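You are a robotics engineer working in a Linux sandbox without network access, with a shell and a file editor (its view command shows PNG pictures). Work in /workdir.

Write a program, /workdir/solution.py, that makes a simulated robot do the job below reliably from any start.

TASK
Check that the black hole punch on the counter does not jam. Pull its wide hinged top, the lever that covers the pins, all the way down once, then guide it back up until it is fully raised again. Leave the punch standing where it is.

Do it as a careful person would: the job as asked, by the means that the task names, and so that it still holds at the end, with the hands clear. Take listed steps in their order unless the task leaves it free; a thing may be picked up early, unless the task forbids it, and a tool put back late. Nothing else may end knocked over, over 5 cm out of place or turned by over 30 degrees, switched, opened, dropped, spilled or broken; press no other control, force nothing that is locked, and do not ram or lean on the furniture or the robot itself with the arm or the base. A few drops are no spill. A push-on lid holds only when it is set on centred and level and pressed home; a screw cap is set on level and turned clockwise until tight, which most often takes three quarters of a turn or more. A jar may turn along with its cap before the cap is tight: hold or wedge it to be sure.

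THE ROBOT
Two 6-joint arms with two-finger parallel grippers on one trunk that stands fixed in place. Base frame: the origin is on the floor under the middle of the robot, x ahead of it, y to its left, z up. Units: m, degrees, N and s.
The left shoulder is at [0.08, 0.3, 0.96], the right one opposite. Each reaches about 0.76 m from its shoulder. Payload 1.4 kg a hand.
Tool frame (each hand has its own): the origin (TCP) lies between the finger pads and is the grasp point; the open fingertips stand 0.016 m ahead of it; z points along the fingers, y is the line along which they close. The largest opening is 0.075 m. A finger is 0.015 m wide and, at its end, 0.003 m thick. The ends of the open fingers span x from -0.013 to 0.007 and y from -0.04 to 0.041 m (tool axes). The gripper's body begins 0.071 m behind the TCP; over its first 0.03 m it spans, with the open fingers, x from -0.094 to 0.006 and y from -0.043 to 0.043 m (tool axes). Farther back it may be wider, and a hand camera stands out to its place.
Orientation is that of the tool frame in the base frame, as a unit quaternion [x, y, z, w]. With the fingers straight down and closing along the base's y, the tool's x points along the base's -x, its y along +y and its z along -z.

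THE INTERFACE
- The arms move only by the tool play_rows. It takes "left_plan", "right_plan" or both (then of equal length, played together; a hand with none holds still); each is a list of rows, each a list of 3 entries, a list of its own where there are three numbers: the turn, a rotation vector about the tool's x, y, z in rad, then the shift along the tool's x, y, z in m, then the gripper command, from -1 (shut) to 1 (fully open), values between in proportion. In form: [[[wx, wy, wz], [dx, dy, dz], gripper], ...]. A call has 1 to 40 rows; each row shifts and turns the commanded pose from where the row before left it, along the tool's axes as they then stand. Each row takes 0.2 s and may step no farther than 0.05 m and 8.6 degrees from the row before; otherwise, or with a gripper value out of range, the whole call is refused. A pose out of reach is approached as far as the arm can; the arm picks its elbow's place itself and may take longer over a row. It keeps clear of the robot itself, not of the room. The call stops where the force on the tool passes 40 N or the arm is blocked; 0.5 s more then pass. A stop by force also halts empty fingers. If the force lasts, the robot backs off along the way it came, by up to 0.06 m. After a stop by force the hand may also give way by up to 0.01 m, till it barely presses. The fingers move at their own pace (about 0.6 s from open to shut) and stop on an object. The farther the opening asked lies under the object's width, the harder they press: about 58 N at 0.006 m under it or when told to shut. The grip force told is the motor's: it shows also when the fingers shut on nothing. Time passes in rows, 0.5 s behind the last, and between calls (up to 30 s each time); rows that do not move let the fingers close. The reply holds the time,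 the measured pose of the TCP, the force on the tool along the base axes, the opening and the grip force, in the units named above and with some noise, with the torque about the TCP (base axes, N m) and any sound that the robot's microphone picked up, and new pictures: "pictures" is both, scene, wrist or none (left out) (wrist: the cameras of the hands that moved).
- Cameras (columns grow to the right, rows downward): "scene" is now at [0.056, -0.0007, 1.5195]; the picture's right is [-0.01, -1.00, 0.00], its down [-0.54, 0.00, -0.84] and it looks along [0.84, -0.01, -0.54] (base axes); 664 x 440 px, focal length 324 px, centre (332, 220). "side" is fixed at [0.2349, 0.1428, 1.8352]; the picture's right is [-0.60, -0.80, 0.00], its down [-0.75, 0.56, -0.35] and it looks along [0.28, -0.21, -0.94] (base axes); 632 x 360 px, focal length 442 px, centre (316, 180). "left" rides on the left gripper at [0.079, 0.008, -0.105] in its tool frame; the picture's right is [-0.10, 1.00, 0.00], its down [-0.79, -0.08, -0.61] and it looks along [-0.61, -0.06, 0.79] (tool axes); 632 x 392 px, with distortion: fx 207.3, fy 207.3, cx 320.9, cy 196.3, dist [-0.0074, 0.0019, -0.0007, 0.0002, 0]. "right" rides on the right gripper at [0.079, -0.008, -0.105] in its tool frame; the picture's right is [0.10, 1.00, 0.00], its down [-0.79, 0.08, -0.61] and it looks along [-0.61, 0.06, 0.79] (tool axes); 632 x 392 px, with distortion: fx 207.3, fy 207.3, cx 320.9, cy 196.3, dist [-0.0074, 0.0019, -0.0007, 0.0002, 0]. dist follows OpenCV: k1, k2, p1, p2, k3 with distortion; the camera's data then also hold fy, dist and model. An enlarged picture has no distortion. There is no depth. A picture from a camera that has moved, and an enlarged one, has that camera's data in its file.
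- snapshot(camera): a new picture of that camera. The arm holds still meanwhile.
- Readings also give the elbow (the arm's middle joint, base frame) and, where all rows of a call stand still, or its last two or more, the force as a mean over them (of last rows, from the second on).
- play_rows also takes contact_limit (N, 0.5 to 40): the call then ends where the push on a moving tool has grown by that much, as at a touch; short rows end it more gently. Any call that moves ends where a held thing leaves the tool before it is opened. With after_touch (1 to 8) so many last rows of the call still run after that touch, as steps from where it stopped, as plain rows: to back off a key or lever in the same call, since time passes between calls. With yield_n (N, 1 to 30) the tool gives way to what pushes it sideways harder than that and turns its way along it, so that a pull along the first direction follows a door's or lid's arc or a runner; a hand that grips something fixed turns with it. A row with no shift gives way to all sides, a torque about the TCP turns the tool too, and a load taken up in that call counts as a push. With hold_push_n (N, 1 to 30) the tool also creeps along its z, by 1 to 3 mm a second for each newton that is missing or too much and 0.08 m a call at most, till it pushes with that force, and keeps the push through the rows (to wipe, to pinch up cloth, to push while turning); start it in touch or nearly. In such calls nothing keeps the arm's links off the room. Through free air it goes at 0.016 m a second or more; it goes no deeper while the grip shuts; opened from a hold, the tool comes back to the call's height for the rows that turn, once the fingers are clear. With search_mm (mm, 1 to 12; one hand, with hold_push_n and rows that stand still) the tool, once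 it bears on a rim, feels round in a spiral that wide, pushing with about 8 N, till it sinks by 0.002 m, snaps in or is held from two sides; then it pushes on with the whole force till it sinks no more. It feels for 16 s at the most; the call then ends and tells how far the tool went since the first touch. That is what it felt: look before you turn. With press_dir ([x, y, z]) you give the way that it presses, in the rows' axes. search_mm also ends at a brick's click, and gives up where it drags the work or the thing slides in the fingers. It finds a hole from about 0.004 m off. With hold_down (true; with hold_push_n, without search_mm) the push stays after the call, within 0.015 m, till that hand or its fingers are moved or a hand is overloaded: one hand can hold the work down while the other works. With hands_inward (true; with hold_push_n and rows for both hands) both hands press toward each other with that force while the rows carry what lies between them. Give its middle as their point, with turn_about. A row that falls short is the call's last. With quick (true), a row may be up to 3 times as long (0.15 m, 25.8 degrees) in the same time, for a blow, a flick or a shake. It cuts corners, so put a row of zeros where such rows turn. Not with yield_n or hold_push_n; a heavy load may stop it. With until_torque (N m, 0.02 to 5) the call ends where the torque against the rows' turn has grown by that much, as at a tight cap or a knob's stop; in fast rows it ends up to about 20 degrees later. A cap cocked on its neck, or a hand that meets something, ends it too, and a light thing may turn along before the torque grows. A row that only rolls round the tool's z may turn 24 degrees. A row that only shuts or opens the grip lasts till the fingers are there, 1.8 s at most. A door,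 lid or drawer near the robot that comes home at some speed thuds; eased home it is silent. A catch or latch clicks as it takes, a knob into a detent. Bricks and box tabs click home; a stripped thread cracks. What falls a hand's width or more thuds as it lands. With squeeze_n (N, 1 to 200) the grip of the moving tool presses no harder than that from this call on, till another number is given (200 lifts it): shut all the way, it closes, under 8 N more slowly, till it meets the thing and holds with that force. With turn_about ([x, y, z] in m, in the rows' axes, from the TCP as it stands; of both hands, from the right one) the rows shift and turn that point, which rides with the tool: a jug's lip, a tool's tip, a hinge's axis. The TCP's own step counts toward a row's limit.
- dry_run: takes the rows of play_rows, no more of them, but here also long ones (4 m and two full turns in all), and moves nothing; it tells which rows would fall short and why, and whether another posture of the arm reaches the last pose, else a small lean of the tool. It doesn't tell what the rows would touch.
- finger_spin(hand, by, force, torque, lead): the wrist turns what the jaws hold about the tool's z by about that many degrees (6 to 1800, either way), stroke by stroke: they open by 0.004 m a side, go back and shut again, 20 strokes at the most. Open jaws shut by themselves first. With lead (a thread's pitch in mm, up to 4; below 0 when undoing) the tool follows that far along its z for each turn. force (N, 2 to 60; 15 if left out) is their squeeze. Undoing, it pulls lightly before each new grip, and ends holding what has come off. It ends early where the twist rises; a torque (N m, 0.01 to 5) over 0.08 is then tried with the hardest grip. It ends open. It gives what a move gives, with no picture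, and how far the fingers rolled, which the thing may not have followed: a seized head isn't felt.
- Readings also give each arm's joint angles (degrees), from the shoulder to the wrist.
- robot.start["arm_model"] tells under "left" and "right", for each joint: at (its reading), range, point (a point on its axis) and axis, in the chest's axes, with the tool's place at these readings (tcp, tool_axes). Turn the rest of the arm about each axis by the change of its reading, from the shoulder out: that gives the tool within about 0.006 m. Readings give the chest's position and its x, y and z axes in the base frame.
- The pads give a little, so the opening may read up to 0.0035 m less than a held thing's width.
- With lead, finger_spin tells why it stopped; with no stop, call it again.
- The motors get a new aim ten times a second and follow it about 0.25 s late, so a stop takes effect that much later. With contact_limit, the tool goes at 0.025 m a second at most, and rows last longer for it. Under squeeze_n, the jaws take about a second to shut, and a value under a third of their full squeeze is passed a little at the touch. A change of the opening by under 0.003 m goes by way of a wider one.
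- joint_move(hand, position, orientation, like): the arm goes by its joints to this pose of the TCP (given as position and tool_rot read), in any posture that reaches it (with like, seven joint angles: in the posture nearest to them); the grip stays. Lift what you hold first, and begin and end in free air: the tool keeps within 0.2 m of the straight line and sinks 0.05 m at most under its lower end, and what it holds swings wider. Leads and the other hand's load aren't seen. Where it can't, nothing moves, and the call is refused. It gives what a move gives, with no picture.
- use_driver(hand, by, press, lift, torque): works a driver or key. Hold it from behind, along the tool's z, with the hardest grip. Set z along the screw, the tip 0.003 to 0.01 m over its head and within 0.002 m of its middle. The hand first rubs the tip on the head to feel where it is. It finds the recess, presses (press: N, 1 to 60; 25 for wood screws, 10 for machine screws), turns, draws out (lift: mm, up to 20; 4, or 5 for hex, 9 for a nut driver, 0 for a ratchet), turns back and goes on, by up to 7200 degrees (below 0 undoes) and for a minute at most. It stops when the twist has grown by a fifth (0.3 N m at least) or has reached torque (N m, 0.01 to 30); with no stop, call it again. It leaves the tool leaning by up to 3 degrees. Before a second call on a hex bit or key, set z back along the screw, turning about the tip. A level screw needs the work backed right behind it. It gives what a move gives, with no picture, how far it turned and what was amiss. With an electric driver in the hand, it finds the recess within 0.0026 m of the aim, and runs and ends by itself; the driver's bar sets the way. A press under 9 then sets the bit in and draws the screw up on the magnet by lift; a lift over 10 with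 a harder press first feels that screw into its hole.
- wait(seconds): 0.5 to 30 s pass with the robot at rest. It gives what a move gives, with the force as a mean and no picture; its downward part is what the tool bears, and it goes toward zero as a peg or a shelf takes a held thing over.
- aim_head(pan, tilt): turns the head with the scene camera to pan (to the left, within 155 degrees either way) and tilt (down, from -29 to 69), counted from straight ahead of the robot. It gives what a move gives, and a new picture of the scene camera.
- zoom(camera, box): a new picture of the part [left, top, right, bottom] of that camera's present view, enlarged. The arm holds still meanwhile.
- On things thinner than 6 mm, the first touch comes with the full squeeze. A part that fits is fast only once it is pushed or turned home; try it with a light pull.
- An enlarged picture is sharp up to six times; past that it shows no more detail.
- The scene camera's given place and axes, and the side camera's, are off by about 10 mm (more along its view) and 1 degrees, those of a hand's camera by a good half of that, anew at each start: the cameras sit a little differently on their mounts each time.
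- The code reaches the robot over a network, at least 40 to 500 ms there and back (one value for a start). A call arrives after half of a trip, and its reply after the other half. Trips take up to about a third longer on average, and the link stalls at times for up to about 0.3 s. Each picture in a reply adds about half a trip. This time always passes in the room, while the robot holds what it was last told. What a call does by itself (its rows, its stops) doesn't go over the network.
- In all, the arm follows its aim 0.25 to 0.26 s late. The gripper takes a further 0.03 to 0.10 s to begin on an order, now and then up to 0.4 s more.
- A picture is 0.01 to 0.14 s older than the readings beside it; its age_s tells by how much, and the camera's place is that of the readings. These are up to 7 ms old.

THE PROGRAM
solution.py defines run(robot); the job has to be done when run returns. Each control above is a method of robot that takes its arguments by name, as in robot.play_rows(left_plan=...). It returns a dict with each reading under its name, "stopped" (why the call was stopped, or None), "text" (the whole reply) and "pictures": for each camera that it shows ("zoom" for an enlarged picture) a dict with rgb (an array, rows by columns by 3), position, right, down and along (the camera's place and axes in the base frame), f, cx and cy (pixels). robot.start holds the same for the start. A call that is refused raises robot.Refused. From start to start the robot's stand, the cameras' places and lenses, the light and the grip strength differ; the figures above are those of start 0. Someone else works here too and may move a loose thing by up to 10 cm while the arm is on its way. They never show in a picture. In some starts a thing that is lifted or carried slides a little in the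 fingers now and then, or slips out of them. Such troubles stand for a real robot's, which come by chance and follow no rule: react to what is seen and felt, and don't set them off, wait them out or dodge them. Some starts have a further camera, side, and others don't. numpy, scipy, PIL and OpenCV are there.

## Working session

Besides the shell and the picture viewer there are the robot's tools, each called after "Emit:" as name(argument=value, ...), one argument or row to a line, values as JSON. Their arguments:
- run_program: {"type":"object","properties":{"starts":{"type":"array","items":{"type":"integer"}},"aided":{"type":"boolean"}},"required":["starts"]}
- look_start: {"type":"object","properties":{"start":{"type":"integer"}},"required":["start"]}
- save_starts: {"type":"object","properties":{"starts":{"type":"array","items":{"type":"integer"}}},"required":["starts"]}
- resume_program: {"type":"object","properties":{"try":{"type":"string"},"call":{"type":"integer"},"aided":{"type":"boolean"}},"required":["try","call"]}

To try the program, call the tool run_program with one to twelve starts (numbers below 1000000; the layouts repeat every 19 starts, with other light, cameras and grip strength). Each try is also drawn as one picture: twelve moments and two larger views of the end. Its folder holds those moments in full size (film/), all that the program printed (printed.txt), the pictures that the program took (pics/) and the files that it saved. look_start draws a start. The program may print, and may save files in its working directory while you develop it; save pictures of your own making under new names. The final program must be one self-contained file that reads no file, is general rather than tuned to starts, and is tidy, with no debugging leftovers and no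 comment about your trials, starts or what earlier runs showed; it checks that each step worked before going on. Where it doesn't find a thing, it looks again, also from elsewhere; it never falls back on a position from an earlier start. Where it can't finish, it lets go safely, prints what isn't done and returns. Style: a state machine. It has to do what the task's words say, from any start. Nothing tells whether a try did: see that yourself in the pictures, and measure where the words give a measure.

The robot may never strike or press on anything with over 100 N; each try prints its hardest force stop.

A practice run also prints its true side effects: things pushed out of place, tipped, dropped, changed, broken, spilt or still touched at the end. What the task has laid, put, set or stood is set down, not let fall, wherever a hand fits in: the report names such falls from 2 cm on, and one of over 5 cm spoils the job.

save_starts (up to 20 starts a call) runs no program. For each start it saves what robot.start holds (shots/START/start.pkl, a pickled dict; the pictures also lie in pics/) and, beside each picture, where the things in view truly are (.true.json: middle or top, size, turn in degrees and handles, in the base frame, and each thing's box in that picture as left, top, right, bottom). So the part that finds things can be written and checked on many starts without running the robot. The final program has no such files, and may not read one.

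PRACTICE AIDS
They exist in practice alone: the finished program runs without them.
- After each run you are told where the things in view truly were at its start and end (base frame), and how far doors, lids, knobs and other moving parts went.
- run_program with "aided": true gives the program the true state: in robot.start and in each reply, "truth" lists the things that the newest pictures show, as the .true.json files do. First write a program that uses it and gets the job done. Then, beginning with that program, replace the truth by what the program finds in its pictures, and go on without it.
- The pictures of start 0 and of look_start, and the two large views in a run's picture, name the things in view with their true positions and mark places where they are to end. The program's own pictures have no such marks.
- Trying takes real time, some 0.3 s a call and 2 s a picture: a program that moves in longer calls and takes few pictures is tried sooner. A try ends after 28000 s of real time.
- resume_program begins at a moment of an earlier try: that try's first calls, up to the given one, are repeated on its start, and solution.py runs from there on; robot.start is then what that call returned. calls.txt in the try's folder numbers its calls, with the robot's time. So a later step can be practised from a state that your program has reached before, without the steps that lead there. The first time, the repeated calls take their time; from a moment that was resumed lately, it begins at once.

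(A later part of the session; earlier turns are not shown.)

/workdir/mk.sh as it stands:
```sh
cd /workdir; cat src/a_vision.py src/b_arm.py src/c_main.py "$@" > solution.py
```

Emit:
run_program(
  starts=[2001,2002,2003,2004,2005,2006,2007,2008,2009,2010,2011,2012],
)

```text
start 2001: the program ran to its end; ended at 48 s after 16 calls; force stops 0; side effects: none; picture: runs/036_start2001/film.png
truly, at the start (base frame, m): hole punch lever middle [0.67, 0.02, 0.968], turned to -0.0 degrees (shut 0.0, open 16.0); kitchen scale tare button middle [0.622, -0.275, 0.929], slid to -0.0 (shut 0.0, open 0.002); marker pen middle [0.648, 0.38, 0.919], turned -20.0 degrees; button middle [0.648, -0.5, 0.912], turned 0.0 degrees; kitchen scale middle [0.708, -0.22, 0.919], turned -90.0 degrees; hole punch middle [0.67, 0.03, 0.929], turned 0.0 degrees; wire handle middle [0.77, 0.228, 0.935], turned to 0.0 degrees (shut 0.0, open 155.0); clip jaw middle [0.784, 0.246, 0.935], turned to -0.0 degrees (shut 0.0, open 38.0); binder clip middle [0.791, 0.244, 0.935], turned 80.0 degrees; wire handle middle [0.805, 0.222, 0.935], turned to 0.0 degrees (shut 0.0, open 155.0); top right counter drawer middle [0.774, -0.443, 0.778], slid to 0.0 (shut 0.0, open 0.475); backing card middle [0.678, 0.63, 0.91], turned -85.0 degrees; right counter cupboard door middle [0.577, 0.148, 0.51], turned to 0.0 degrees (shut 0.0, open 94.0); thread spool middle [0.668, -0.65, 0.931], turned 0.0 degrees; small bowl middle [0.818, -0.44, 0.945], turned 0.0 degrees
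truly, at the end (base frame, m): hole punch lever middle [0.672, 0.021, 0.968], turned to -0.0 degrees (shut 0.0, open 16.0); kitchen scale tare button middle [0.622, -0.275, 0.929], slid to -0.0 (shut 0.0, open 0.002); marker pen middle [0.648, 0.38, 0.919], turned -20.0 degrees; kitchen scale middle [0.708, -0.22, 0.919], turned -90.0 degrees; button middle [0.648, -0.5, 0.912], turned 0.0 degrees; hole punch middle [0.672, 0.032, 0.929], turned 0.0 degrees; wire handle middle [0.77, 0.228, 0.935], turned to 0.0 degrees (shut 0.0, open 155.0); clip jaw middle [0.784, 0.246, 0.935], turned to -0.0 degrees (shut 0.0, open 38.0); binder clip middle [0.791, 0.244, 0.935], turned 80.0 degrees; wire handle middle [0.805, 0.222, 0.935], turned to 0.0 degrees (shut 0.0, open 155.0); backing card middle [0.678, 0.63, 0.91], turned -85.0 degrees; right counter cupboard door middle [0.577, 0.148, 0.51], turned to 0.0 degrees (shut 0.0, open 94.0); small bowl middle [0.818, -0.44, 0.945], turned 0.0 degrees
truly, parts that move: hole punch lever turns from 0 (shut) to 16 (open) degrees: -0 at the start, -0 to 15.9 on the way, -0 at the end; kitchen scale tare button slides from 0 (shut) to 2 (open) mm: -0 at the start, -0 to -0 on the way, -0 at the end; wire handle turns from 0 (shut) to 155 (open) degrees: 0 at the start, 0 to 0 on the way, 0 at the end; clip jaw turns from 0 (shut) to 38 (open) degrees: -0 at the start, -0 to -0 on the way, -0 at the end; wire handle turns from 0 (shut) to 155 (open) degrees: 0 at the start, 0 to 0 on the way, 0 at the end; top right counter drawer slides from 0 (shut) to 475 (open) mm: 0 at the start, 0 to 0 on the way, 0 at the end; right counter cupboard door turns from 0 (shut) to 94 (open) degrees: 0 at the start, 0 to 0 on the way, 0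 at the end
The lever went all the way down and is fully raised again: the punch does not jam.

start 2002: the program ran to its end; ended at 56 s after 17 calls; force stops 0; side effects: none; picture: runs/036_start2002/film.png
truly, at the start (base frame, m): hole punch lever middle [0.72, 0.02, 0.968], turned to -0.0 degrees (shut 0.0, open 16.0); kitchen scale tare button middle [0.672, -0.275, 0.929], slid to -0.0 (shut 0.0, open 0.002); marker pen middle [0.698, 0.38, 0.919], turned -20.0 degrees; button middle [0.698, -0.5, 0.912], turned 0.0 degrees; kitchen scale middle [0.758, -0.22, 0.919], turned -90.0 degrees; hole punch middle [0.72, 0.03, 0.929], turned 0.0 degrees; wire handle middle [0.82, 0.228, 0.935], turned to 0.0 degrees (shut 0.0, open 155.0); clip jaw middle [0.834, 0.246, 0.935], turned to -0.0 degrees (shut 0.0, open 38.0)
truly, at the end (base frame, m): hole punch lever middle [0.726, 0.021, 0.968], turned to -0.0 degrees (shut 0.0, open 16.0); kitchen scale tare button middle [0.672, -0.275, 0.929], slid to -0.0 (shut 0.0, open 0.002); marker pen middle [0.698, 0.38, 0.919], turned -20.0 degrees; button middle [0.698, -0.5, 0.912], turned 0.0 degrees; kitchen scale middle [0.758, -0.22, 0.919], turned -90.0 degrees; hole punch middle [0.726, 0.031, 0.929], turned 1.0 degrees; wire handle middle [0.82, 0.228, 0.935], turned to 0.0 degrees (shut 0.0, open 155.0); clip jaw middle [0.834, 0.246, 0.935], turned to -0.0 degrees (shut 0.0, open 38.0)
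truly, parts that move: hole punch lever turns from 0 (shut) to 16 (open) degrees: -0 at the start, -0 to 16 on the way, -0 at the end; kitchen scale tare button slides from 0 (shut) to 2 (open) mm: -0 at the start, -0 to -0 on the way, -0 at the end; wire handle turns from 0 (shut) to 155 (open) degrees: 0 at the start, 0 to 0 on the way, 0 at the end; clip jaw turns from 0 (shut) to 38 (open) degrees: -0 at the start, -0 to -0 on the way, -0 at the end; wire handle turns from 0 (shut) to 155 (open) degrees: 0 at the start, 0 to 0 on the way, 0 at the end; wire handle turns from 0 (shut) to 155 (open) degrees: 0 at the start, 0 to 0 on the way, 0 at the end
Not finished: the lever is up again, but its spring raised it the last of the way. Not done: guiding it all the way back up.

start 2003: the program ran to its end; ended at 54 s after 18 calls; force stops 0; side effects: none; picture: runs/036_start2003/film.png
truly, at the start (base frame, m): hole punch lever middle [0.67, -0.03, 0.968], turned to -0.0 degrees (shut 0.0, open 16.0); kitchen scale tare button middle [0.622, -0.325, 0.929], slid to -0.0 (shut 0.0, open 0.002); marker pen middle [0.648, 0.33, 0.919], turned -20.0 degrees; kitchen scale middle [0.708, -0.27, 0.919], turned -90.0 degrees; button middle [0.648, -0.55, 0.912], turned 0.0 degrees; backing card middle [0.678, 0.58, 0.91], turned -85.0 degrees; hole punch middle [0.67, -0.02, 0.929], turned 0.0 degrees; wire handle middle [0.77, 0.178, 0.935], turned to 0.0 degrees (shut 0.0, open 155.0); clip jaw middle [0.784, 0.196, 0.935], turned to -0.0 degrees (shut 0.0, open 38.0); binder clip middle [0.791, 0.194, 0.935], turned 80.0 degrees; wire handle middle [0.805, 0.172, 0.935], turned to 0.0 degrees (shut 0.0, open 155.0); top right counter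 drawer middle [0.774, -0.493, 0.778], slid to 0.0 (shut 0.0, open 0.475)
truly, at the end (base frame, m): hole punch lever middle [0.673, -0.028, 0.968], turned to -0.0 degrees (shut 0.0, open 16.0); kitchen scale tare button middle [0.622, -0.325, 0.929], slid to -0.0 (shut 0.0, open 0.002); marker pen middle [0.648, 0.33, 0.919], turned -20.0 degrees; kitchen scale middle [0.708, -0.27, 0.919], turned -90.0 degrees; button middle [0.648, -0.55, 0.912], turned 0.0 degrees; backing card middle [0.678, 0.58, 0.91], turned -85.0 degrees; wire handle middle [0.77, 0.178, 0.935], turned to 0.0 degrees (shut 0.0, open 155.0); clip jaw middle [0.784, 0.196, 0.935], turned to -0.0 degrees (shut 0.0, open 38.0); hole punch middle [0.673, -0.018, 0.929], turned 0.0 degrees; binder clip middle [0.791, 0.194, 0.935], turned 80.0 degrees; wire handle middle [0.805, 0.172, 0.935], turned to 0.0 degrees (shut 0.0, open 155.0)
truly, parts that move: hole punch lever turns from 0 (shut) to 16 (open) degrees: -0 at the start, -0 to 16 on the way, -0 at the end; kitchen scale tare button slides from 0 (shut) to 2 (open) mm: -0 at the start, -0 to -0 on the way, -0 at the end; wire handle turns from 0 (shut) to 155 (open) degrees: 0 at the start, 0 to 0 on the way, 0 at the end; clip jaw turns from 0 (shut) to 38 (open) degrees: -0 at the start, -0 to -0 on the way, -0 at the end; wire handle turns from 0 (shut) to 155 (open) degrees: 0 at the start, 0 to 0 on the way, 0 at the end; top right counter drawer slides from 0 (shut) to 475 (open) mm: 0 at the start, 0 to 0 on the way, 0 at the end
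The lever went all the way down and is fully raised again: the punch does not jam.

start 2004: the program ran to its end; ended at 48 s after 16 calls; force stops 0; side effects: none; picture: runs/036_start2004/film.png
truly, at the start (base frame, m): hole punch lever middle [0.67, 0.02, 0.968], turned to -0.0 degrees (shut 0.0, open 16.0); kitchen scale tare button middle [0.622, -0.275, 0.929], slid to -0.0 (shut 0.0, open 0.002); marker pen middle [0.648, 0.38, 0.919], turned -20.0 degrees; button middle [0.648, -0.5, 0.912], turned 0.0 degrees; kitchen scale middle [0.708, -0.22, 0.919], turned -90.0 degrees; wire handle middle [0.77, 0.228, 0.935], turned to 0.0 degrees (shut 0.0, open 155.0); hole punch middle [0.67, 0.03, 0.929], turned 0.0 degrees; clip jaw middle [0.784, 0.246, 0.935], turned to -0.0 degrees (shut 0.0, open 38.0); binder clip middle [0.791, 0.244, 0.935], turned 80.0 degrees; wire handle middle [0.805, 0.222, 0.935], turned to 0.0 degrees (shut 0.0, open 155.0); top right counter drawer middle [0.774, -0.443, 0.778], slid to 0.0 (shut 0.0, open 0.475); backing card middle [0.678, 0.63, 0.91], turned -85.0 degrees; right counter cupboard door middle [0.577, 0.148, 0.51], turned to 0.0 degrees (shut 0.0, open 94.0); thread spool middle [0.668, -0.65, 0.931], turned 0.0 degrees; small bowl middle [0.818, -0.44, 0.945], turned 0.0 degrees
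truly, at the end (base frame, m): hole punch lever middle [0.672, 0.021, 0.968], turned to -0.0 degrees (shut 0.0, open 16.0); kitchen scale tare button middle [0.622, -0.275, 0.929], slid to -0.0 (shut 0.0, open 0.002); marker pen middle [0.648, 0.38, 0.919], turned -20.0 degrees; kitchen scale middle [0.708, -0.22, 0.919], turned -90.0 degrees; button middle [0.648, -0.5, 0.912], turned 0.0 degrees; wire handle middle [0.77, 0.228, 0.935], turned to 0.0 degrees (shut 0.0, open 155.0); hole punch middle [0.672, 0.032, 0.929], turned 0.0 degrees; clip jaw middle [0.784, 0.246, 0.935], turned to -0.0 degrees (shut 0.0, open 38.0); binder clip middle [0.791, 0.244, 0.935], turned 80.0 degrees; wire handle middle [0.805, 0.222, 0.935], turned to 0.0 degrees (shut 0.0, open 155.0); backing card middle [0.678, 0.63, 0.91], turned -85.0 degrees; right counter cupboard door middle [0.577, 0.148, 0.51], turned to 0.0 degrees (shut 0.0, open 94.0); small bowl middle [0.818, -0.44, 0.945], turned 0.0 degrees
truly, parts that move: hole punch lever turns from 0 (shut) to 16 (open) degrees: -0 at the start, -0 to 16 on the way, -0 at the end; kitchen scale tare button slides from 0 (shut) to 2 (open) mm: -0 at the start, -0 to -0 on the way, -0 at the end; wire handle turns from 0 (shut) to 155 (open) degrees: 0 at the start, 0 to 0 on the way, 0 at the end; clip jaw turns from 0 (shut) to 38 (open) degrees: -0 at the start, -0 to -0 on the way, -0 at the end; wire handle turns from 0 (shut) to 155 (open) degrees: 0 at the start, 0 to 0 on the way, 0 at the end; top right counter drawer slides from 0 (shut) to 475 (open) mm: 0 at the start, 0 to 0 on the way, 0 at the end; right counter cupboard door turns from 0 (shut) to 94 (open) degrees: 0 at the start, 0 to 0 on the way, 0 at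 the end
The lever went all the way down and is fully raised again: the punch does not jam.

start 2005: the program ran to its end; ended at 51 s after 16 calls; force stops 0; side effects: none; picture: runs/036_start2005/film.png
truly, at the start (base frame, m): hole punch lever middle [0.72, 0.02, 0.968], turned to -0.0 degrees (shut 0.0, open 16.0); kitchen scale tare button middle [0.672, -0.275, 0.929], slid to -0.0 (shut 0.0, open 0.002); marker pen middle [0.698, 0.38, 0.919], turned -20.0 degrees; button middle [0.698, -0.5, 0.912], turned 0.0 degrees; kitchen scale middle [0.758, -0.22, 0.919], turned -90.0 degrees; hole punch middle [0.72, 0.03, 0.929], turned 0.0 degrees; wire handle middle [0.82, 0.228, 0.935], turned to 0.0 degrees (shut 0.0, open 155.0); clip jaw middle [0.834, 0.246, 0.935], turned to -0.0 degrees (shut 0.0, open 38.0)
truly, at the end (base frame, m): hole punch lever middle [0.725, 0.023, 0.968], turned to -0.0 degrees (shut 0.0, open 16.0); kitchen scale tare button middle [0.672, -0.275, 0.929], slid to -0.0 (shut 0.0, open 0.002); marker pen middle [0.698, 0.38, 0.919], turned -20.0 degrees; kitchen scale middle [0.758, -0.22, 0.919], turned -90.0 degrees; button middle [0.698, -0.5, 0.912], turned 0.0 degrees; hole punch middle [0.725, 0.034, 0.929], turned -3.0 degrees; wire handle middle [0.82, 0.228, 0.935], turned to 0.0 degrees (shut 0.0, open 155.0); clip jaw middle [0.834, 0.246, 0.935], turned to -0.0 degrees (shut 0.0, open 38.0)
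truly, parts that move: hole punch lever turns from 0 (shut) to 16 (open) degrees: -0 at the start, -0 to 16 on the way, -0 at the end; kitchen scale tare button slides from 0 (shut) to 2 (open) mm: -0 at the start, -0 to -0 on the way, -0 at the end; wire handle turns from 0 (shut) to 155 (open) degrees: 0 at the start, 0 to 0 on the way, 0 at the end; clip jaw turns from 0 (shut) to 38 (open) degrees: -0 at the start, -0 to -0 on the way, -0 at the end; wire handle turns from 0 (shut) to 155 (open) degrees: 0 at the start, 0 to 0 on the way, 0 at the end; wire handle turns from 0 (shut) to 155 (open) degrees: 0 at the start, 0 to 0 on the way, 0 at the end
The lever went all the way down and is fully raised again: the punch does not jam.

start 2006: the program ran to its end; ended at 53 s after 16 calls; force stops 0; side effects: none; picture: runs/036_start2006/film.png
truly, at the start (base frame, m): hole punch lever middle [0.67, -0.03, 0.968], turned to -0.0 degrees (shut 0.0, open 16.0); kitchen scale tare button middle [0.622, -0.325, 0.929], slid to -0.0 (shut 0.0, open 0.002); marker pen middle [0.648, 0.33, 0.919], turned -20.0 degrees; kitchen scale middle [0.708, -0.27, 0.919], turned -90.0 degrees; button middle [0.648, -0.55, 0.912], turned 0.0 degrees; wire handle middle [0.77, 0.178, 0.935], turned to 0.0 degrees (shut 0.0, open 155.0); hole punch middle [0.67, -0.02, 0.929], turned 0.0 degrees; backing card middle [0.678, 0.58, 0.91], turned -85.0 degrees; clip jaw middle [0.784, 0.196, 0.935], turned to -0.0 degrees (shut 0.0, open 38.0); binder clip middle [0.791, 0.194, 0.935], turned 80.0 degrees; top right counter drawer middle [0.774, -0.493, 0.778], slid to 0.0 (shut 0.0, open 0.475)
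truly, at the end (base frame, m): hole punch lever middle [0.683, -0.027, 0.968], turned to -0.0 degrees (shut 0.0, open 16.0); kitchen scale tare button middle [0.622, -0.325, 0.929], slid to -0.0 (shut 0.0, open 0.002); marker pen middle [0.648, 0.33, 0.919], turned -20.0 degrees; kitchen scale middle [0.708, -0.27, 0.919], turned -90.0 degrees; button middle [0.648, -0.55, 0.912], turned 0.0 degrees; wire handle middle [0.77, 0.178, 0.935], turned to 0.0 degrees (shut 0.0, open 155.0); backing card middle [0.678, 0.58, 0.91], turned -85.0 degrees; clip jaw middle [0.784, 0.196, 0.935], turned to -0.0 degrees (shut 0.0, open 38.0); binder clip middle [0.791, 0.194, 0.935], turned 80.0 degrees; hole punch middle [0.682, -0.017, 0.929], turned 1.0 degrees; wire handle middle [0.805, 0.172, 0.935], turned to 0.0 degrees (shut 0.0, open 155.0)
truly, parts that move: hole punch lever turns from 0 (shut) to 16 (open) degrees: -0 at the start, -0 to 16 on the way, -0 at the end; kitchen scale tare button slides from 0 (shut) to 2 (open) mm: -0 at the start, -0 to -0 on the way, -0 at the end; wire handle turns from 0 (shut) to 155 (open) degrees: 0 at the start, 0 to 0 on the way, 0 at the end; clip jaw turns from 0 (shut) to 38 (open) degrees: -0 at the start, -0 to -0 on the way, -0 at the end; top right counter drawer slides from 0 (shut) to 475 (open) mm: 0 at the start, 0 to 0 on the way, 0 at the end; wire handle turns from 0 (shut) to 155 (open) degrees: 0 at the start, 0 to 0 on the way, 0 at the end; wire handle turns from 0 (shut) to 155 (open) degrees: 0 at the start, 0 to 0 on the way, 0 at the end
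The lever went all the way down and is fully raised again: the punch does not jam.

start 2007: the program ran to its end; ended at 57 s after 19 calls; force stops 0; side effects: none; picture: runs/036_start2007/film.png
truly, at the start (base frame, m): hole punch lever middle [0.67, 0.02, 0.968], turned to -0.0 degrees (shut 0.0, open 16.0); kitchen scale tare button middle [0.622, -0.275, 0.929], slid to -0.0 (shut 0.0, open 0.002); marker pen middle [0.648, 0.38, 0.919], turned -20.0 degrees; button middle [0.648, -0.5, 0.912], turned 0.0 degrees; kitchen scale middle [0.708, -0.22, 0.919], turned -90.0 degrees; hole punch middle [0.67, 0.03, 0.929], turned 0.0 degrees; wire handle middle [0.77, 0.228, 0.935], turned to 0.0 degrees (shut 0.0, open 155.0); clip jaw middle [0.784, 0.246, 0.935], turned to -0.0 degrees (shut 0.0, open 38.0); binder clip middle [0.791, 0.244, 0.935], turned 80.0 degrees; top right counter drawer middle [0.774, -0.443, 0.778], slid to 0.0 (shut 0.0, open 0.475); wire handle middle [0.805, 0.222, 0.935], turned to 0.0 degrees (shut 0.0, open 155.0); backing card middle [0.678, 0.63, 0.91], turned -85.0 degrees; thread spool middle [0.668, -0.65, 0.931], turned 0.0 degrees; small bowl middle [0.818, -0.44, 0.945], turned 0.0 degrees; right counter cupboard door middle [0.577, 0.148, 0.51], turned to 0.0 degrees (shut 0.0, open 94.0)
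truly, at the end (base frame, m): hole punch lever middle [0.671, 0.021, 0.968], turned to -0.0 degrees (shut 0.0, open 16.0); kitchen scale tare button middle [0.622, -0.275, 0.929], slid to -0.0 (shut 0.0, open 0.002); marker pen middle [0.648, 0.38, 0.919], turned -20.0 degrees; kitchen scale middle [0.708, -0.22, 0.919], turned -90.0 degrees; button middle [0.648, -0.5, 0.912], turned 0.0 degrees; hole punch middle [0.671, 0.031, 0.929], turned 0.0 degrees; wire handle middle [0.77, 0.228, 0.935], turned to 0.0 degrees (shut 0.0, open 155.0); clip jaw middle [0.784, 0.246, 0.935], turned to -0.0 degrees (shut 0.0, open 38.0); binder clip middle [0.791, 0.244, 0.935], turned 80.0 degrees; wire handle middle [0.805, 0.222, 0.935], turned to 0.0 degrees (shut 0.0, open 155.0); backing card middle [0.678, 0.63, 0.91], turned -85.0 degrees; small bowl middle [0.818, -0.44, 0.945], turned 0.0 degrees; right counter cupboard door middle [0.577, 0.148, 0.51], turned to 0.0 degrees (shut 0.0, open 94.0)
truly, parts that move: hole punch lever turns from 0 (shut) to 16 (open) degrees: -0 at the start, -0 to 16 on the way, -0 at the end; kitchen scale tare button slides from 0 (shut) to 2 (open) mm: -0 at the start, -0 to -0 on the way, -0 at the end; wire handle turns from 0 (shut) to 155 (open) degrees: 0 at the start, 0 to 0 on the way, 0 at the end; clip jaw turns from 0 (shut) to 38 (open) degrees: -0 at the start, -0 to -0 on the way, -0 at the end; top right counter drawer slides from 0 (shut) to 475 (open) mm: 0 at the start, 0 to 0 on the way, 0 at the end; wire handle turns from 0 (shut) to 155 (open) degrees: 0 at the start, 0 to 0 on the way, 0 at the end; right counter cupboard door turns from 0 (shut) to 94 (open) degrees: 0 at the start, 0 to 0 on the way, 0 at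 the end
The lever went all the way down and is fully raised again: the punch does not jam.

start 2008: the program ran to its end; ended at 48 s after 16 calls; force stops 0; side effects: none; picture: runs/036_start2008/film.png
truly, at the start (base frame, m): hole punch lever middle [0.72, 0.02, 0.968], turned to -0.0 degrees (shut 0.0, open 16.0); kitchen scale tare button middle [0.672, -0.275, 0.929], slid to -0.0 (shut 0.0, open 0.002); marker pen middle [0.698, 0.38, 0.919], turned -20.0 degrees; button middle [0.698, -0.5, 0.912], turned 0.0 degrees; kitchen scale middle [0.758, -0.22, 0.919], turned -90.0 degrees; hole punch middle [0.72, 0.03, 0.929], turned 0.0 degrees; wire handle middle [0.82, 0.228, 0.935], turned to 0.0 degrees (shut 0.0, open 155.0); clip jaw middle [0.834, 0.246, 0.935], turned to -0.0 degrees (shut 0.0, open 38.0)
truly, at the end (base frame, m): hole punch lever middle [0.727, 0.024, 0.968], turned to -0.0 degrees (shut 0.0, open 16.0); kitchen scale tare button middle [0.672, -0.275, 0.929], slid to -0.0 (shut 0.0, open 0.002); marker pen middle [0.698, 0.38, 0.919], turned -20.0 degrees; button middle [0.698, -0.5, 0.912], turned 0.0 degrees; kitchen scale middle [0.758, -0.22, 0.919], turned -90.0 degrees; hole punch middle [0.727, 0.035, 0.929], turned -4.0 degrees; wire handle middle [0.82, 0.228, 0.935], turned to 0.0 degrees (shut 0.0, open 155.0); clip jaw middle [0.834, 0.246, 0.935], turned to -0.0 degrees (shut 0.0, open 38.0)
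truly, parts that move: hole punch lever turns from 0 (shut) to 16 (open) degrees: -0 at the start, -0 to 15.7 on the way, -0 at the end; kitchen scale tare button slides from 0 (shut) to 2 (open) mm: -0 at the start, -0 to -0 on the way, -0 at the end; wire handle turns from 0 (shut) to 155 (open) degrees: 0 at the start, 0 to 0 on the way, 0 at the end; clip jaw turns from 0 (shut) to 38 (open) degrees: -0 at the start, -0 to -0 on the way, -0 at the end; wire handle turns from 0 (shut) to 155 (open) degrees: 0 at the start, 0 to 0 on the way, 0 at the end; wire handle turns from 0 (shut) to 155 (open) degrees: 0 at the start, 0 to 0 on the way, 0 at the end
The lever went all the way down and is fully raised again: the punch does not jam.

start 2009: the program ran to its end; ended at 49 s after 18 calls; force stops 0; side effects: none; picture: runs/036_start2009/film.png
truly, at the start (base frame, m): hole punch lever middle [0.67, -0.03, 0.968], turned to -0.0 degrees (shut 0.0, open 16.0); kitchen scale tare button middle [0.622, -0.325, 0.929], slid to -0.0 (shut 0.0, open 0.002); marker pen middle [0.648, 0.33, 0.919], turned -20.0 degrees; kitchen scale middle [0.708, -0.27, 0.919], turned -90.0 degrees; button middle [0.648, -0.55, 0.912], turned 0.0 degrees; wire handle middle [0.77, 0.178, 0.935], turned to 0.0 degrees (shut 0.0, open 155.0); backing card middle [0.678, 0.58, 0.91], turned -85.0 degrees; hole punch middle [0.67, -0.02, 0.929], turned 0.0 degrees; clip jaw middle [0.784, 0.196, 0.935], turned to -0.0 degrees (shut 0.0, open 38.0); binder clip middle [0.791, 0.194, 0.935], turned 80.0 degrees; top right counter drawer middle [0.774, -0.493, 0.778], slid to 0.0 (shut 0.0, open 0.475)
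truly, at the end (base frame, m): hole punch lever middle [0.673, -0.028, 0.968], turned to -0.0 degrees (shut 0.0, open 16.0); kitchen scale tare button middle [0.622, -0.325, 0.929], slid to -0.0 (shut 0.0, open 0.002); marker pen middle [0.648, 0.33, 0.919], turned -20.0 degrees; kitchen scale middle [0.708, -0.27, 0.919], turned -90.0 degrees; button middle [0.648, -0.55, 0.912], turned 0.0 degrees; wire handle middle [0.77, 0.178, 0.935], turned to 0.0 degrees (shut 0.0, open 155.0); backing card middle [0.678, 0.58, 0.91], turned -85.0 degrees; clip jaw middle [0.784, 0.196, 0.935], turned to -0.0 degrees (shut 0.0, open 38.0); hole punch middle [0.673, -0.018, 0.929], turned -1.0 degrees; binder clip middle [0.791, 0.194, 0.935], turned 80.0 degrees; wire handle middle [0.805, 0.172, 0.935], turned to 0.0 degrees (shut 0.0, open 155.0)
truly, parts that move: hole punch lever turns from 0 (shut) to 16 (open) degrees: -0 at the start, -0 to 16 on the way, -0 at the end; kitchen scale tare button slides from 0 (shut) to 2 (open) mm: -0 at the start, -0 to -0 on the way, -0 at the end; wire handle turns from 0 (shut) to 155 (open) degrees: 0 at the start, 0 to 0 on the way, 0 at the end; clip jaw turns from 0 (shut) to 38 (open) degrees: -0 at the start, -0 to -0 on the way, -0 at the end; top right counter drawer slides from 0 (shut) to 475 (open) mm: 0 at the start, 0 to 0 on the way, 0 at the end; wire handle turns from 0 (shut) to 155 (open) degrees: 0 at the start, 0 to 0 on the way, 0 at the end; wire handle turns from 0 (shut) to 155 (open) degrees: 0 at the start, 0 to 0 on the way, 0 at the end
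The lever went all the way down and is fully raised again: the punch does not jam.

start 2010: the program ran to its end; ended at 53 s after 18 calls; force stops 0; side effects: none; picture: runs/036_start2010/film.png
truly, at the start (base frame, m): hole punch lever middle [0.67, 0.02, 0.968], turned to -0.0 degrees (shut 0.0, open 16.0); kitchen scale tare button middle [0.622, -0.275, 0.929], slid to -0.0 (shut 0.0, open 0.002); marker pen middle [0.648, 0.38, 0.919], turned -20.0 degrees; button middle [0.648, -0.5, 0.912], turned 0.0 degrees; kitchen scale middle [0.708, -0.22, 0.919], turned -90.0 degrees; hole punch middle [0.67, 0.03, 0.929], turned 0.0 degrees; wire handle middle [0.77, 0.228, 0.935], turned to 0.0 degrees (shut 0.0, open 155.0); clip jaw middle [0.784, 0.246, 0.935], turned to -0.0 degrees (shut 0.0, open 38.0); binder clip middle [0.791, 0.244, 0.935], turned 80.0 degrees; top right counter drawer middle [0.774, -0.443, 0.778], slid to 0.0 (shut 0.0, open 0.475); wire handle middle [0.805, 0.222, 0.935], turned to 0.0 degrees (shut 0.0, open 155.0); backing card middle [0.678, 0.63, 0.91], turned -85.0 degrees; thread spool middle [0.668, -0.65, 0.931], turned 0.0 degrees; small bowl middle [0.818, -0.44, 0.945], turned 0.0 degrees; right counter cupboard door middle [0.577, 0.148, 0.51], turned to 0.0 degrees (shut 0.0, open 94.0)
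truly, at the end (base frame, m): hole punch lever middle [0.675, 0.022, 0.968], turned to -0.0 degrees (shut 0.0, open 16.0); kitchen scale tare button middle [0.622, -0.275, 0.929], slid to -0.0 (shut 0.0, open 0.002); marker pen middle [0.648, 0.38, 0.919], turned -20.0 degrees; kitchen scale middle [0.708, -0.22, 0.919], turned -90.0 degrees; button middle [0.648, -0.5, 0.912], turned 0.0 degrees; wire handle middle [0.77, 0.228, 0.935], turned to 0.0 degrees (shut 0.0, open 155.0); hole punch middle [0.675, 0.032, 0.929], turned -2.0 degrees; clip jaw middle [0.784, 0.246, 0.935], turned to -0.0 degrees (shut 0.0, open 38.0); binder clip middle [0.791, 0.244, 0.935], turned 80.0 degrees; wire handle middle [0.805, 0.222, 0.935], turned to 0.0 degrees (shut 0.0, open 155.0); backing card middle [0.678, 0.63, 0.91], turned -85.0 degrees; right counter cupboard door middle [0.577, 0.148, 0.51], turned to 0.0 degrees (shut 0.0, open 94.0)
truly, parts that move: hole punch lever turns from 0 (shut) to 16 (open) degrees: -0 at the start, -0 to 10.3 on the way, -0 at the end; kitchen scale tare button slides from 0 (shut) to 2 (open) mm: -0 at the start, -0 to -0 on the way, -0 at the end; wire handle turns from 0 (shut) to 155 (open) degrees: 0 at the start, 0 to 0 on the way, 0 at the end; clip jaw turns from 0 (shut) to 38 (open) degrees: -0 at the start, -0 to -0 on the way, -0 at the end; top right counter drawer slides from 0 (shut) to 475 (open) mm: 0 at the start, 0 to 0 on the way, 0 at the end; wire handle turns from 0 (shut) to 155 (open) degrees: 0 at the start, 0 to 0 on the way, 0 at the end; right counter cupboard door turns from 0 (shut) to 94 (open) degrees: 0 at the start, 0 to 0 on the way, 0 at the end
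Not finished: the lever is up again, but its spring raised it the last of the way. Not done: guiding it all the way back up.

start 2011: the program ran to its end; ended at 49 s after 16 calls; force stops 0; side effects: none; picture: runs/036_start2011/film.png
truly, at the start (base frame, m): hole punch lever middle [0.72, 0.02, 0.968], turned to -0.0 degrees (shut 0.0, open 16.0); kitchen scale tare button middle [0.672, -0.275, 0.929], slid to -0.0 (shut 0.0, open 0.002); marker pen middle [0.698, 0.38, 0.919], turned -20.0 degrees; button middle [0.698, -0.5, 0.912], turned 0.0 degrees; kitchen scale middle [0.758, -0.22, 0.919], turned -90.0 degrees; hole punch middle [0.72, 0.03, 0.929], turned 0.0 degrees; wire handle middle [0.82, 0.228, 0.935], turned to 0.0 degrees (shut 0.0, open 155.0); clip jaw middle [0.834, 0.246, 0.935], turned to -0.0 degrees (shut 0.0, open 38.0)
truly, at the end (base frame, m): hole punch lever middle [0.727, 0.024, 0.968], turned to -0.0 degrees (shut 0.0, open 16.0); kitchen scale tare button middle [0.672, -0.275, 0.929], slid to -0.0 (shut 0.0, open 0.002); marker pen middle [0.698, 0.38, 0.919], turned -20.0 degrees; button middle [0.698, -0.5, 0.912], turned 0.0 degrees; kitchen scale middle [0.758, -0.22, 0.919], turned -90.0 degrees; hole punch middle [0.728, 0.034, 0.929], turned -1.0 degrees; wire handle middle [0.82, 0.228, 0.935], turned to 0.0 degrees (shut 0.0, open 155.0); clip jaw middle [0.834, 0.246, 0.935], turned to -0.0 degrees (shut 0.0, open 38.0)
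truly, parts that move: hole punch lever turns from 0 (shut) to 16 (open) degrees: -0 at the start, -0 to 14.1 on the way, -0 at the end; kitchen scale tare button slides from 0 (shut) to 2 (open) mm: -0 at the start, -0 to -0 on the way, -0 at the end; wire handle turns from 0 (shut) to 155 (open) degrees: 0 at the start, 0 to 0 on the way, 0 at the end; clip jaw turns from 0 (shut) to 38 (open) degrees: -0 at the start, -0 to -0 on the way, -0 at the end; wire handle turns from 0 (shut) to 155 (open) degrees: 0 at the start, 0 to 0 on the way, 0 at the end; wire handle turns from 0 (shut) to 155 (open) degrees: 0 at the start, 0 to 0 on the way, 0 at the end
The lever went all the way down and is fully raised again: the punch does not jam.

start 2012: the program ran to its end; ended at 46 s after 16 calls; force stops 0; side effects: none; picture: runs/036_start2012/film.png
truly, at the start (base frame, m): hole punch lever middle [0.67, -0.03, 0.968], turned to -0.0 degrees (shut 0.0, open 16.0); kitchen scale tare button middle [0.622, -0.325, 0.929], slid to -0.0 (shut 0.0, open 0.002); marker pen middle [0.648, 0.33, 0.919], turned -20.0 degrees; kitchen scale middle [0.708, -0.27, 0.919], turned -90.0 degrees; button middle [0.648, -0.55, 0.912], turned 0.0 degrees; wire handle middle [0.77, 0.178, 0.935], turned to 0.0 degrees (shut 0.0, open 155.0); backing card middle [0.678, 0.58, 0.91], turned -85.0 degrees; hole punch middle [0.67, -0.02, 0.929], turned 0.0 degrees; clip jaw middle [0.784, 0.196, 0.935], turned to -0.0 degrees (shut 0.0, open 38.0); binder clip middle [0.791, 0.194, 0.935], turned 80.0 degrees; wire handle middle [0.805, 0.172, 0.935], turned to 0.0 degrees (shut 0.0, open 155.0); top right counter drawer middle [0.774, -0.493, 0.778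], slid to 0.0 (shut 0.0, open 0.475)
truly, at the end (base frame, m): hole punch lever middle [0.672, -0.028, 0.968], turned to -0.0 degrees (shut 0.0, open 16.0); kitchen scale tare button middle [0.622, -0.325, 0.929], slid to -0.0 (shut 0.0, open 0.002); marker pen middle [0.648, 0.33, 0.919], turned -20.0 degrees; kitchen scale middle [0.708, -0.27, 0.919], turned -90.0 degrees; button middle [0.648, -0.55, 0.912], turned 0.0 degrees; wire handle middle [0.77, 0.178, 0.935], turned to 0.0 degrees (shut 0.0, open 155.0); backing card middle [0.678, 0.58, 0.91], turned -85.0 degrees; clip jaw middle [0.784, 0.196, 0.935], turned to -0.0 degrees (shut 0.0, open 38.0); hole punch middle [0.673, -0.018, 0.929], turned -1.0 degrees; binder clip middle [0.791, 0.194, 0.935], turned 80.0 degrees; wire handle middle [0.805, 0.172, 0.935], turned to 0.0 degrees (shut 0.0, open 155.0)
truly, parts that move: hole punch lever turns from 0 (shut) to 16 (open) degrees: -0 at the start, -0 to 15.9 on the way, -0 at the end; kitchen scale tare button slides from 0 (shut) to 2 (open) mm: -0 at the start, -0 to -0 on the way, -0 at the end; wire handle turns from 0 (shut) to 155 (open) degrees: 0 at the start, 0 to 0 on the way, 0 at the end; clip jaw turns from 0 (shut) to 38 (open) degrees: -0 at the start, -0 to -0 on the way, -0 at the end; wire handle turns from 0 (shut) to 155 (open) degrees: 0 at the start, 0 to 0 on the way, 0 at the end; top right counter drawer slides from 0 (shut) to 475 (open) mm: 0 at the start, 0 to 0 on the way, 0 at the end
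The lever went all the way down and is fully raised again: the punch does not jam.
```

```bash
cd /workdir && ls runs/036_start2002 runs/036_start2002/pics; for s in 2002 2010 2011; do echo == $s; cut -c1-260 runs/036_start$s/calls.txt; done; cat devlog.py; cat sm.sh lg.sh
```

```text
runs/036_start2002:
calls.txt
film
film.png
pics
printed.txt
solution.py

runs/036_start2002/pics:
000_left.json
000_left.png
000_right.json
000_right.png
000_scene.json
000_scene.png
000_side.json
000_side.png
001_scene.json
001_scene.png
002_zoom.json
002_zoom.png
006_right.json
006_right.png
008_right.json
008_right.png
009_right.json
009_right.png
011_right.json
011_right.png
015_right.json
015_right.png
016_right.json
016_right.png
019_right.json
019_right.png
022_right.json
022_right.png
== 2002
1 2.7 s aim_head
2 3.4 s zoom
3 8.0 s play_rows
4 9.2 s joint_move
5 15.8 s play_rows
6 18.7 s play_rows
7 21.7 s play_rows
8 24.6 s play_rows
9 26.5 s play_rows
10 29.4 s play_rows
11 34.4 s play_rows
12 39.3 s play_rows
13 41.5 s play_rows
14 44.5 s play_rows
15 46.4 s play_rows
16 49.4 s play_rows
17 56.0 s play_rows
== 2010
1 3.0 s aim_head
2 3.2 s zoom
3 7.1 s play_rows
4 7.9 s joint_move
5 13.3 s play_rows
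6 15.6 s play_rows
7 17.9 s play_rows
8 20.2 s play_rows
9 21.6 s play_rows
10 24.0 s play_rows
11 28.5 s play_rows
12 33.5 s play_rows
13 39.6 s play_rows
14 41.2 s play_rows
15 43.8 s play_rows
16 45.1 s play_rows
17 47.7 s play_rows
18 53.3 s play_rows
== 2011
1 3.1 s aim_head
2 3.4 s zoom
3 7.6 s play_rows
4 8.4 s joint_move
5 14.8 s play_rows
6 17.3 s play_rows
7 19.7 s play_rows
8 22.1 s play_rows
9 23.6 s play_rows
10 26.1 s play_rows
11 30.9 s play_rows
12 34.5 s play_rows
13 37.8 s play_rows
14 39.5 s play_rows
15 42.2 s play_rows
16 48.6 s play_rows


# ======== development logging (not part of the final file)
import pickle,time as _t
np.set_printoptions(precision=1,suppress=True,linewidth=200)
_OUT=[];_LOG=[]
def _L(*a): _LOG.append(' '.join(str(x) for x in a))
def _thing(r,n):
    l=[o for o in r.get('truth',[]) if o['name']==n]
    return l[0] if l else {}
def _wrap(name):
    f=getattr(Job,name)
    def g(self):
        self._s=name
        try: return f(self)
        except Exception as e: _L('!!',name,type(e).__name__,str(e)[:80]);raise
        finally:
            if name=='grip': _L('grip w',self.arm.width)
            if name=='choose_depth': _L('x',round(1000*self.spot[0],1))
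            if name in('try_again','start_over'): _L('>>',name)
    g.__name__=name;setattr(Job,name,g)
for _n in 'find choose_hand calibrate reach align choose_depth touch grip pull guide_up release verify finish try_again start_over'.split(): _wrap(_n)
_fit=View.fit
def _f(self,*a):
    r=_fit(self,*a);View.sh.append(round(float(r[0]),2));return r
View.fit=_f;View.sh=[]
_lc=Job.look_closely
def _g(self,guess):
    r=_lc(self,guess);_L('zoom',round(r[0],2),1000*r[1][:3],np.degrees(r[1][3:]),'from',1000*guess[:3]);return r
Job.look_closely=_g
_lh=Job.look_by_hand
def _h(self,angle=0.):
    View.sh=[];w=_lh(self,angle);a=self.arm;r=a.reply;_OUT.append((self._s,dict(r,fit=(self.offsets[a.hand],self.punch))))
    x=''
    if self._s in('pull','guide_up'):
        dq=np.degrees(a.command-a.joints);pos=1000*np.linalg.norm(a.chain(a.command)[0]-a.pose(r)[0])
        x=f"F{self.force:.1f} Fm {np.linalg.norm(r[a.hand+'_ft_force']):.1f} ex {pos-4*np.linalg.norm(r[a.hand+'_ft_force']):.0f} pos {pos:.0f} w {a.width} {'THUD' if 'thud' in r['text'] else ''}"
        if w is not None: w2=self.spot-swing(self.spot-w@self.level,-self.punch[6]);x+=f' slip {-1000*w2[:2]}'
    if self._s=='touch': x=f"{a.hand} q {np.degrees(a.joints).round().astype(int)} tilt {np.degrees(self.punch[3:6])} dz {1000*(self.punch[2]-.91):.0f}"
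    if self._s=='verify': x=f"moved {1000*(self.punch[:3]-self.place)}"
    _L(self._s,View.sh,None if w is None else -1000*w,f'seen {np.degrees(self.punch[6]):.1f}',_thing(r,'hole punch lever').get('now',''),x,'REACH' if 'out of reach' in r['text'] else '')
    return w
Job.look_by_hand=_h
def run(robot):
    t=_t.process_time()
    try: Job(robot).run()
    finally:
        _L('cpu',round(_t.process_time()-t,1));open('log.txt','w').write('\n'.join(_LOG)+'\n');pickle.dump(_OUT,open('out.pkl','wb'))
for d in runs/$1_start*; do echo "== ${d#*start} $(grep -c ^align $d/log.txt) aligns, min fit $(grep -E '^(align|touch|pull|guide|verify)' $d/log.txt | grep -oE '^[a-z_]+ \[[^]]*\]' | grep -oE '[0-9.]+' | sort -n | head -1), $(grep ^zoom $d/log.txt | cut -d' ' -f1,2 | xargs)"; grep -vE '^(align|zoom|cpu|verify)' $d/log.txt | sed -E 's/ +/ /g; s/\[ /[/g; s/^(pull|guide_up) \[[^]]*\] \[[^]]*\]/\1/; s/^touch \[[^]]*\]/touch/; s/right q \[[^]]*\]//; s/F[06].0 Fm.*pos [0-9]+//' | xargs -d'\n'; done
for d in runs/$1_start*; do echo $d; cat $d/log.txt | sed -E 's/ +/ /g; s/\[ /[/g' | grep -v '^{'; done
```

View /workdir/runs/036_start2010/film.png

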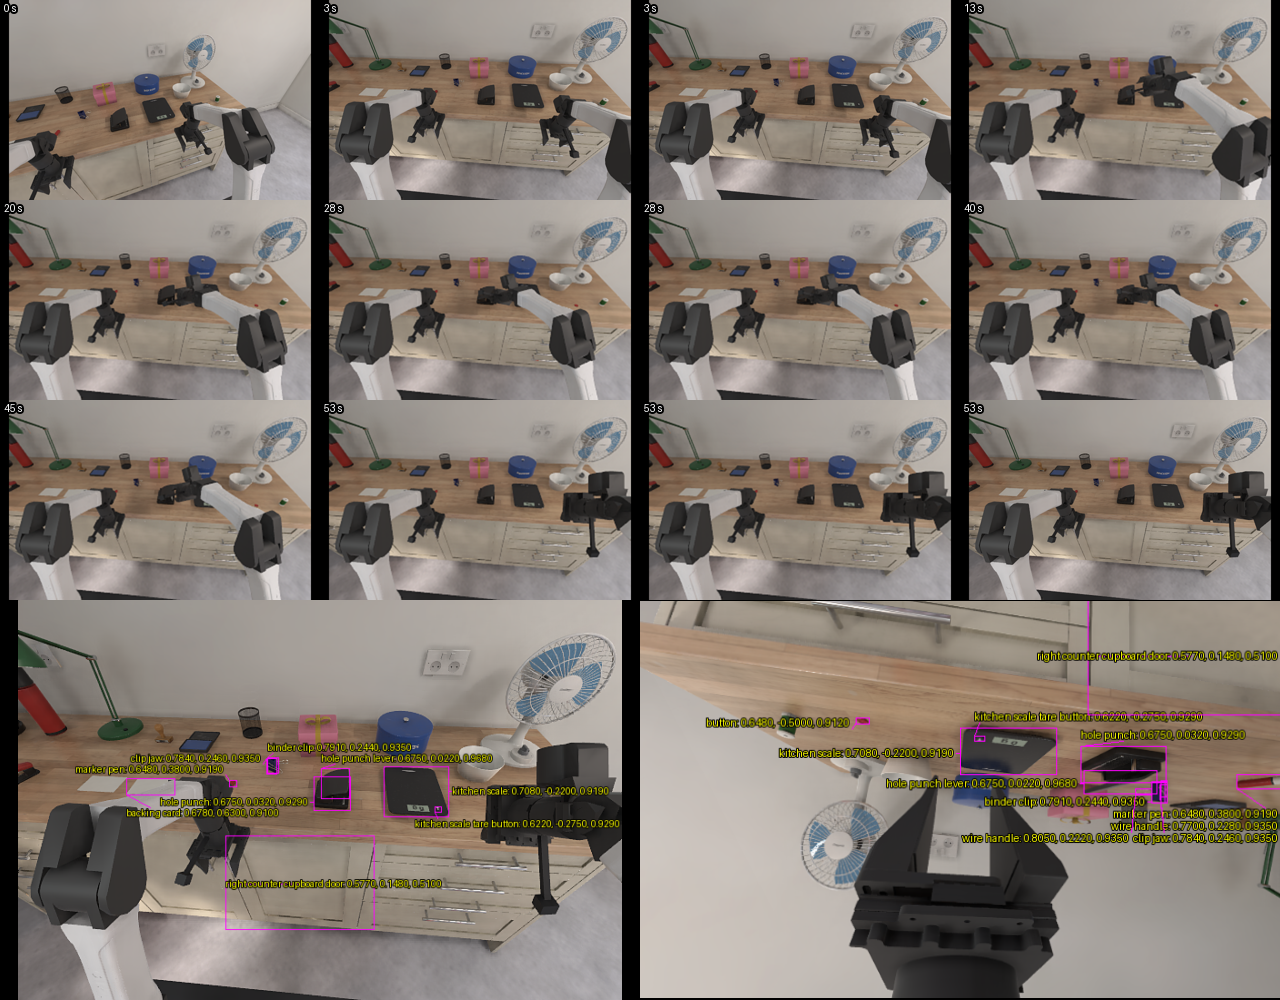

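```bash
cd /workdir && bash mk.sh devlog.py && cat show2.py
```

```text
import sys,pickle,numpy as np,cv2,glob
from PIL import Image
run,tag=sys.argv[1:3];k=int(sys.argv[3]) if len(sys.argv)>3 else -1
ims=[]
for d in sorted(glob.glob(f'runs/{run}_start*')):
    o=[r for t,r in pickle.load(open(d+'/out.pkl','rb')) if t==tag]
    if not o: continue
    a=list(o[k]['pictures'].values())[0]['rgb']; im=(255*(a/255.)**0.6).astype(np.uint8)[70:260,220:440]
    im=cv2.resize(im,None,fx=1.5,fy=1.5,interpolation=cv2.INTER_CUBIC)
    cv2.putText(im,d.split('start')[1],(5,20),0,0.7,(255,255,0),2); ims.append(im)
while len(ims)%4: ims.append(ims[0]*0)
Image.fromarray(np.vstack([np.hstack(ims[i:i+4]) for i in range(0,len(ims),4)])).save('my/z.png')
```

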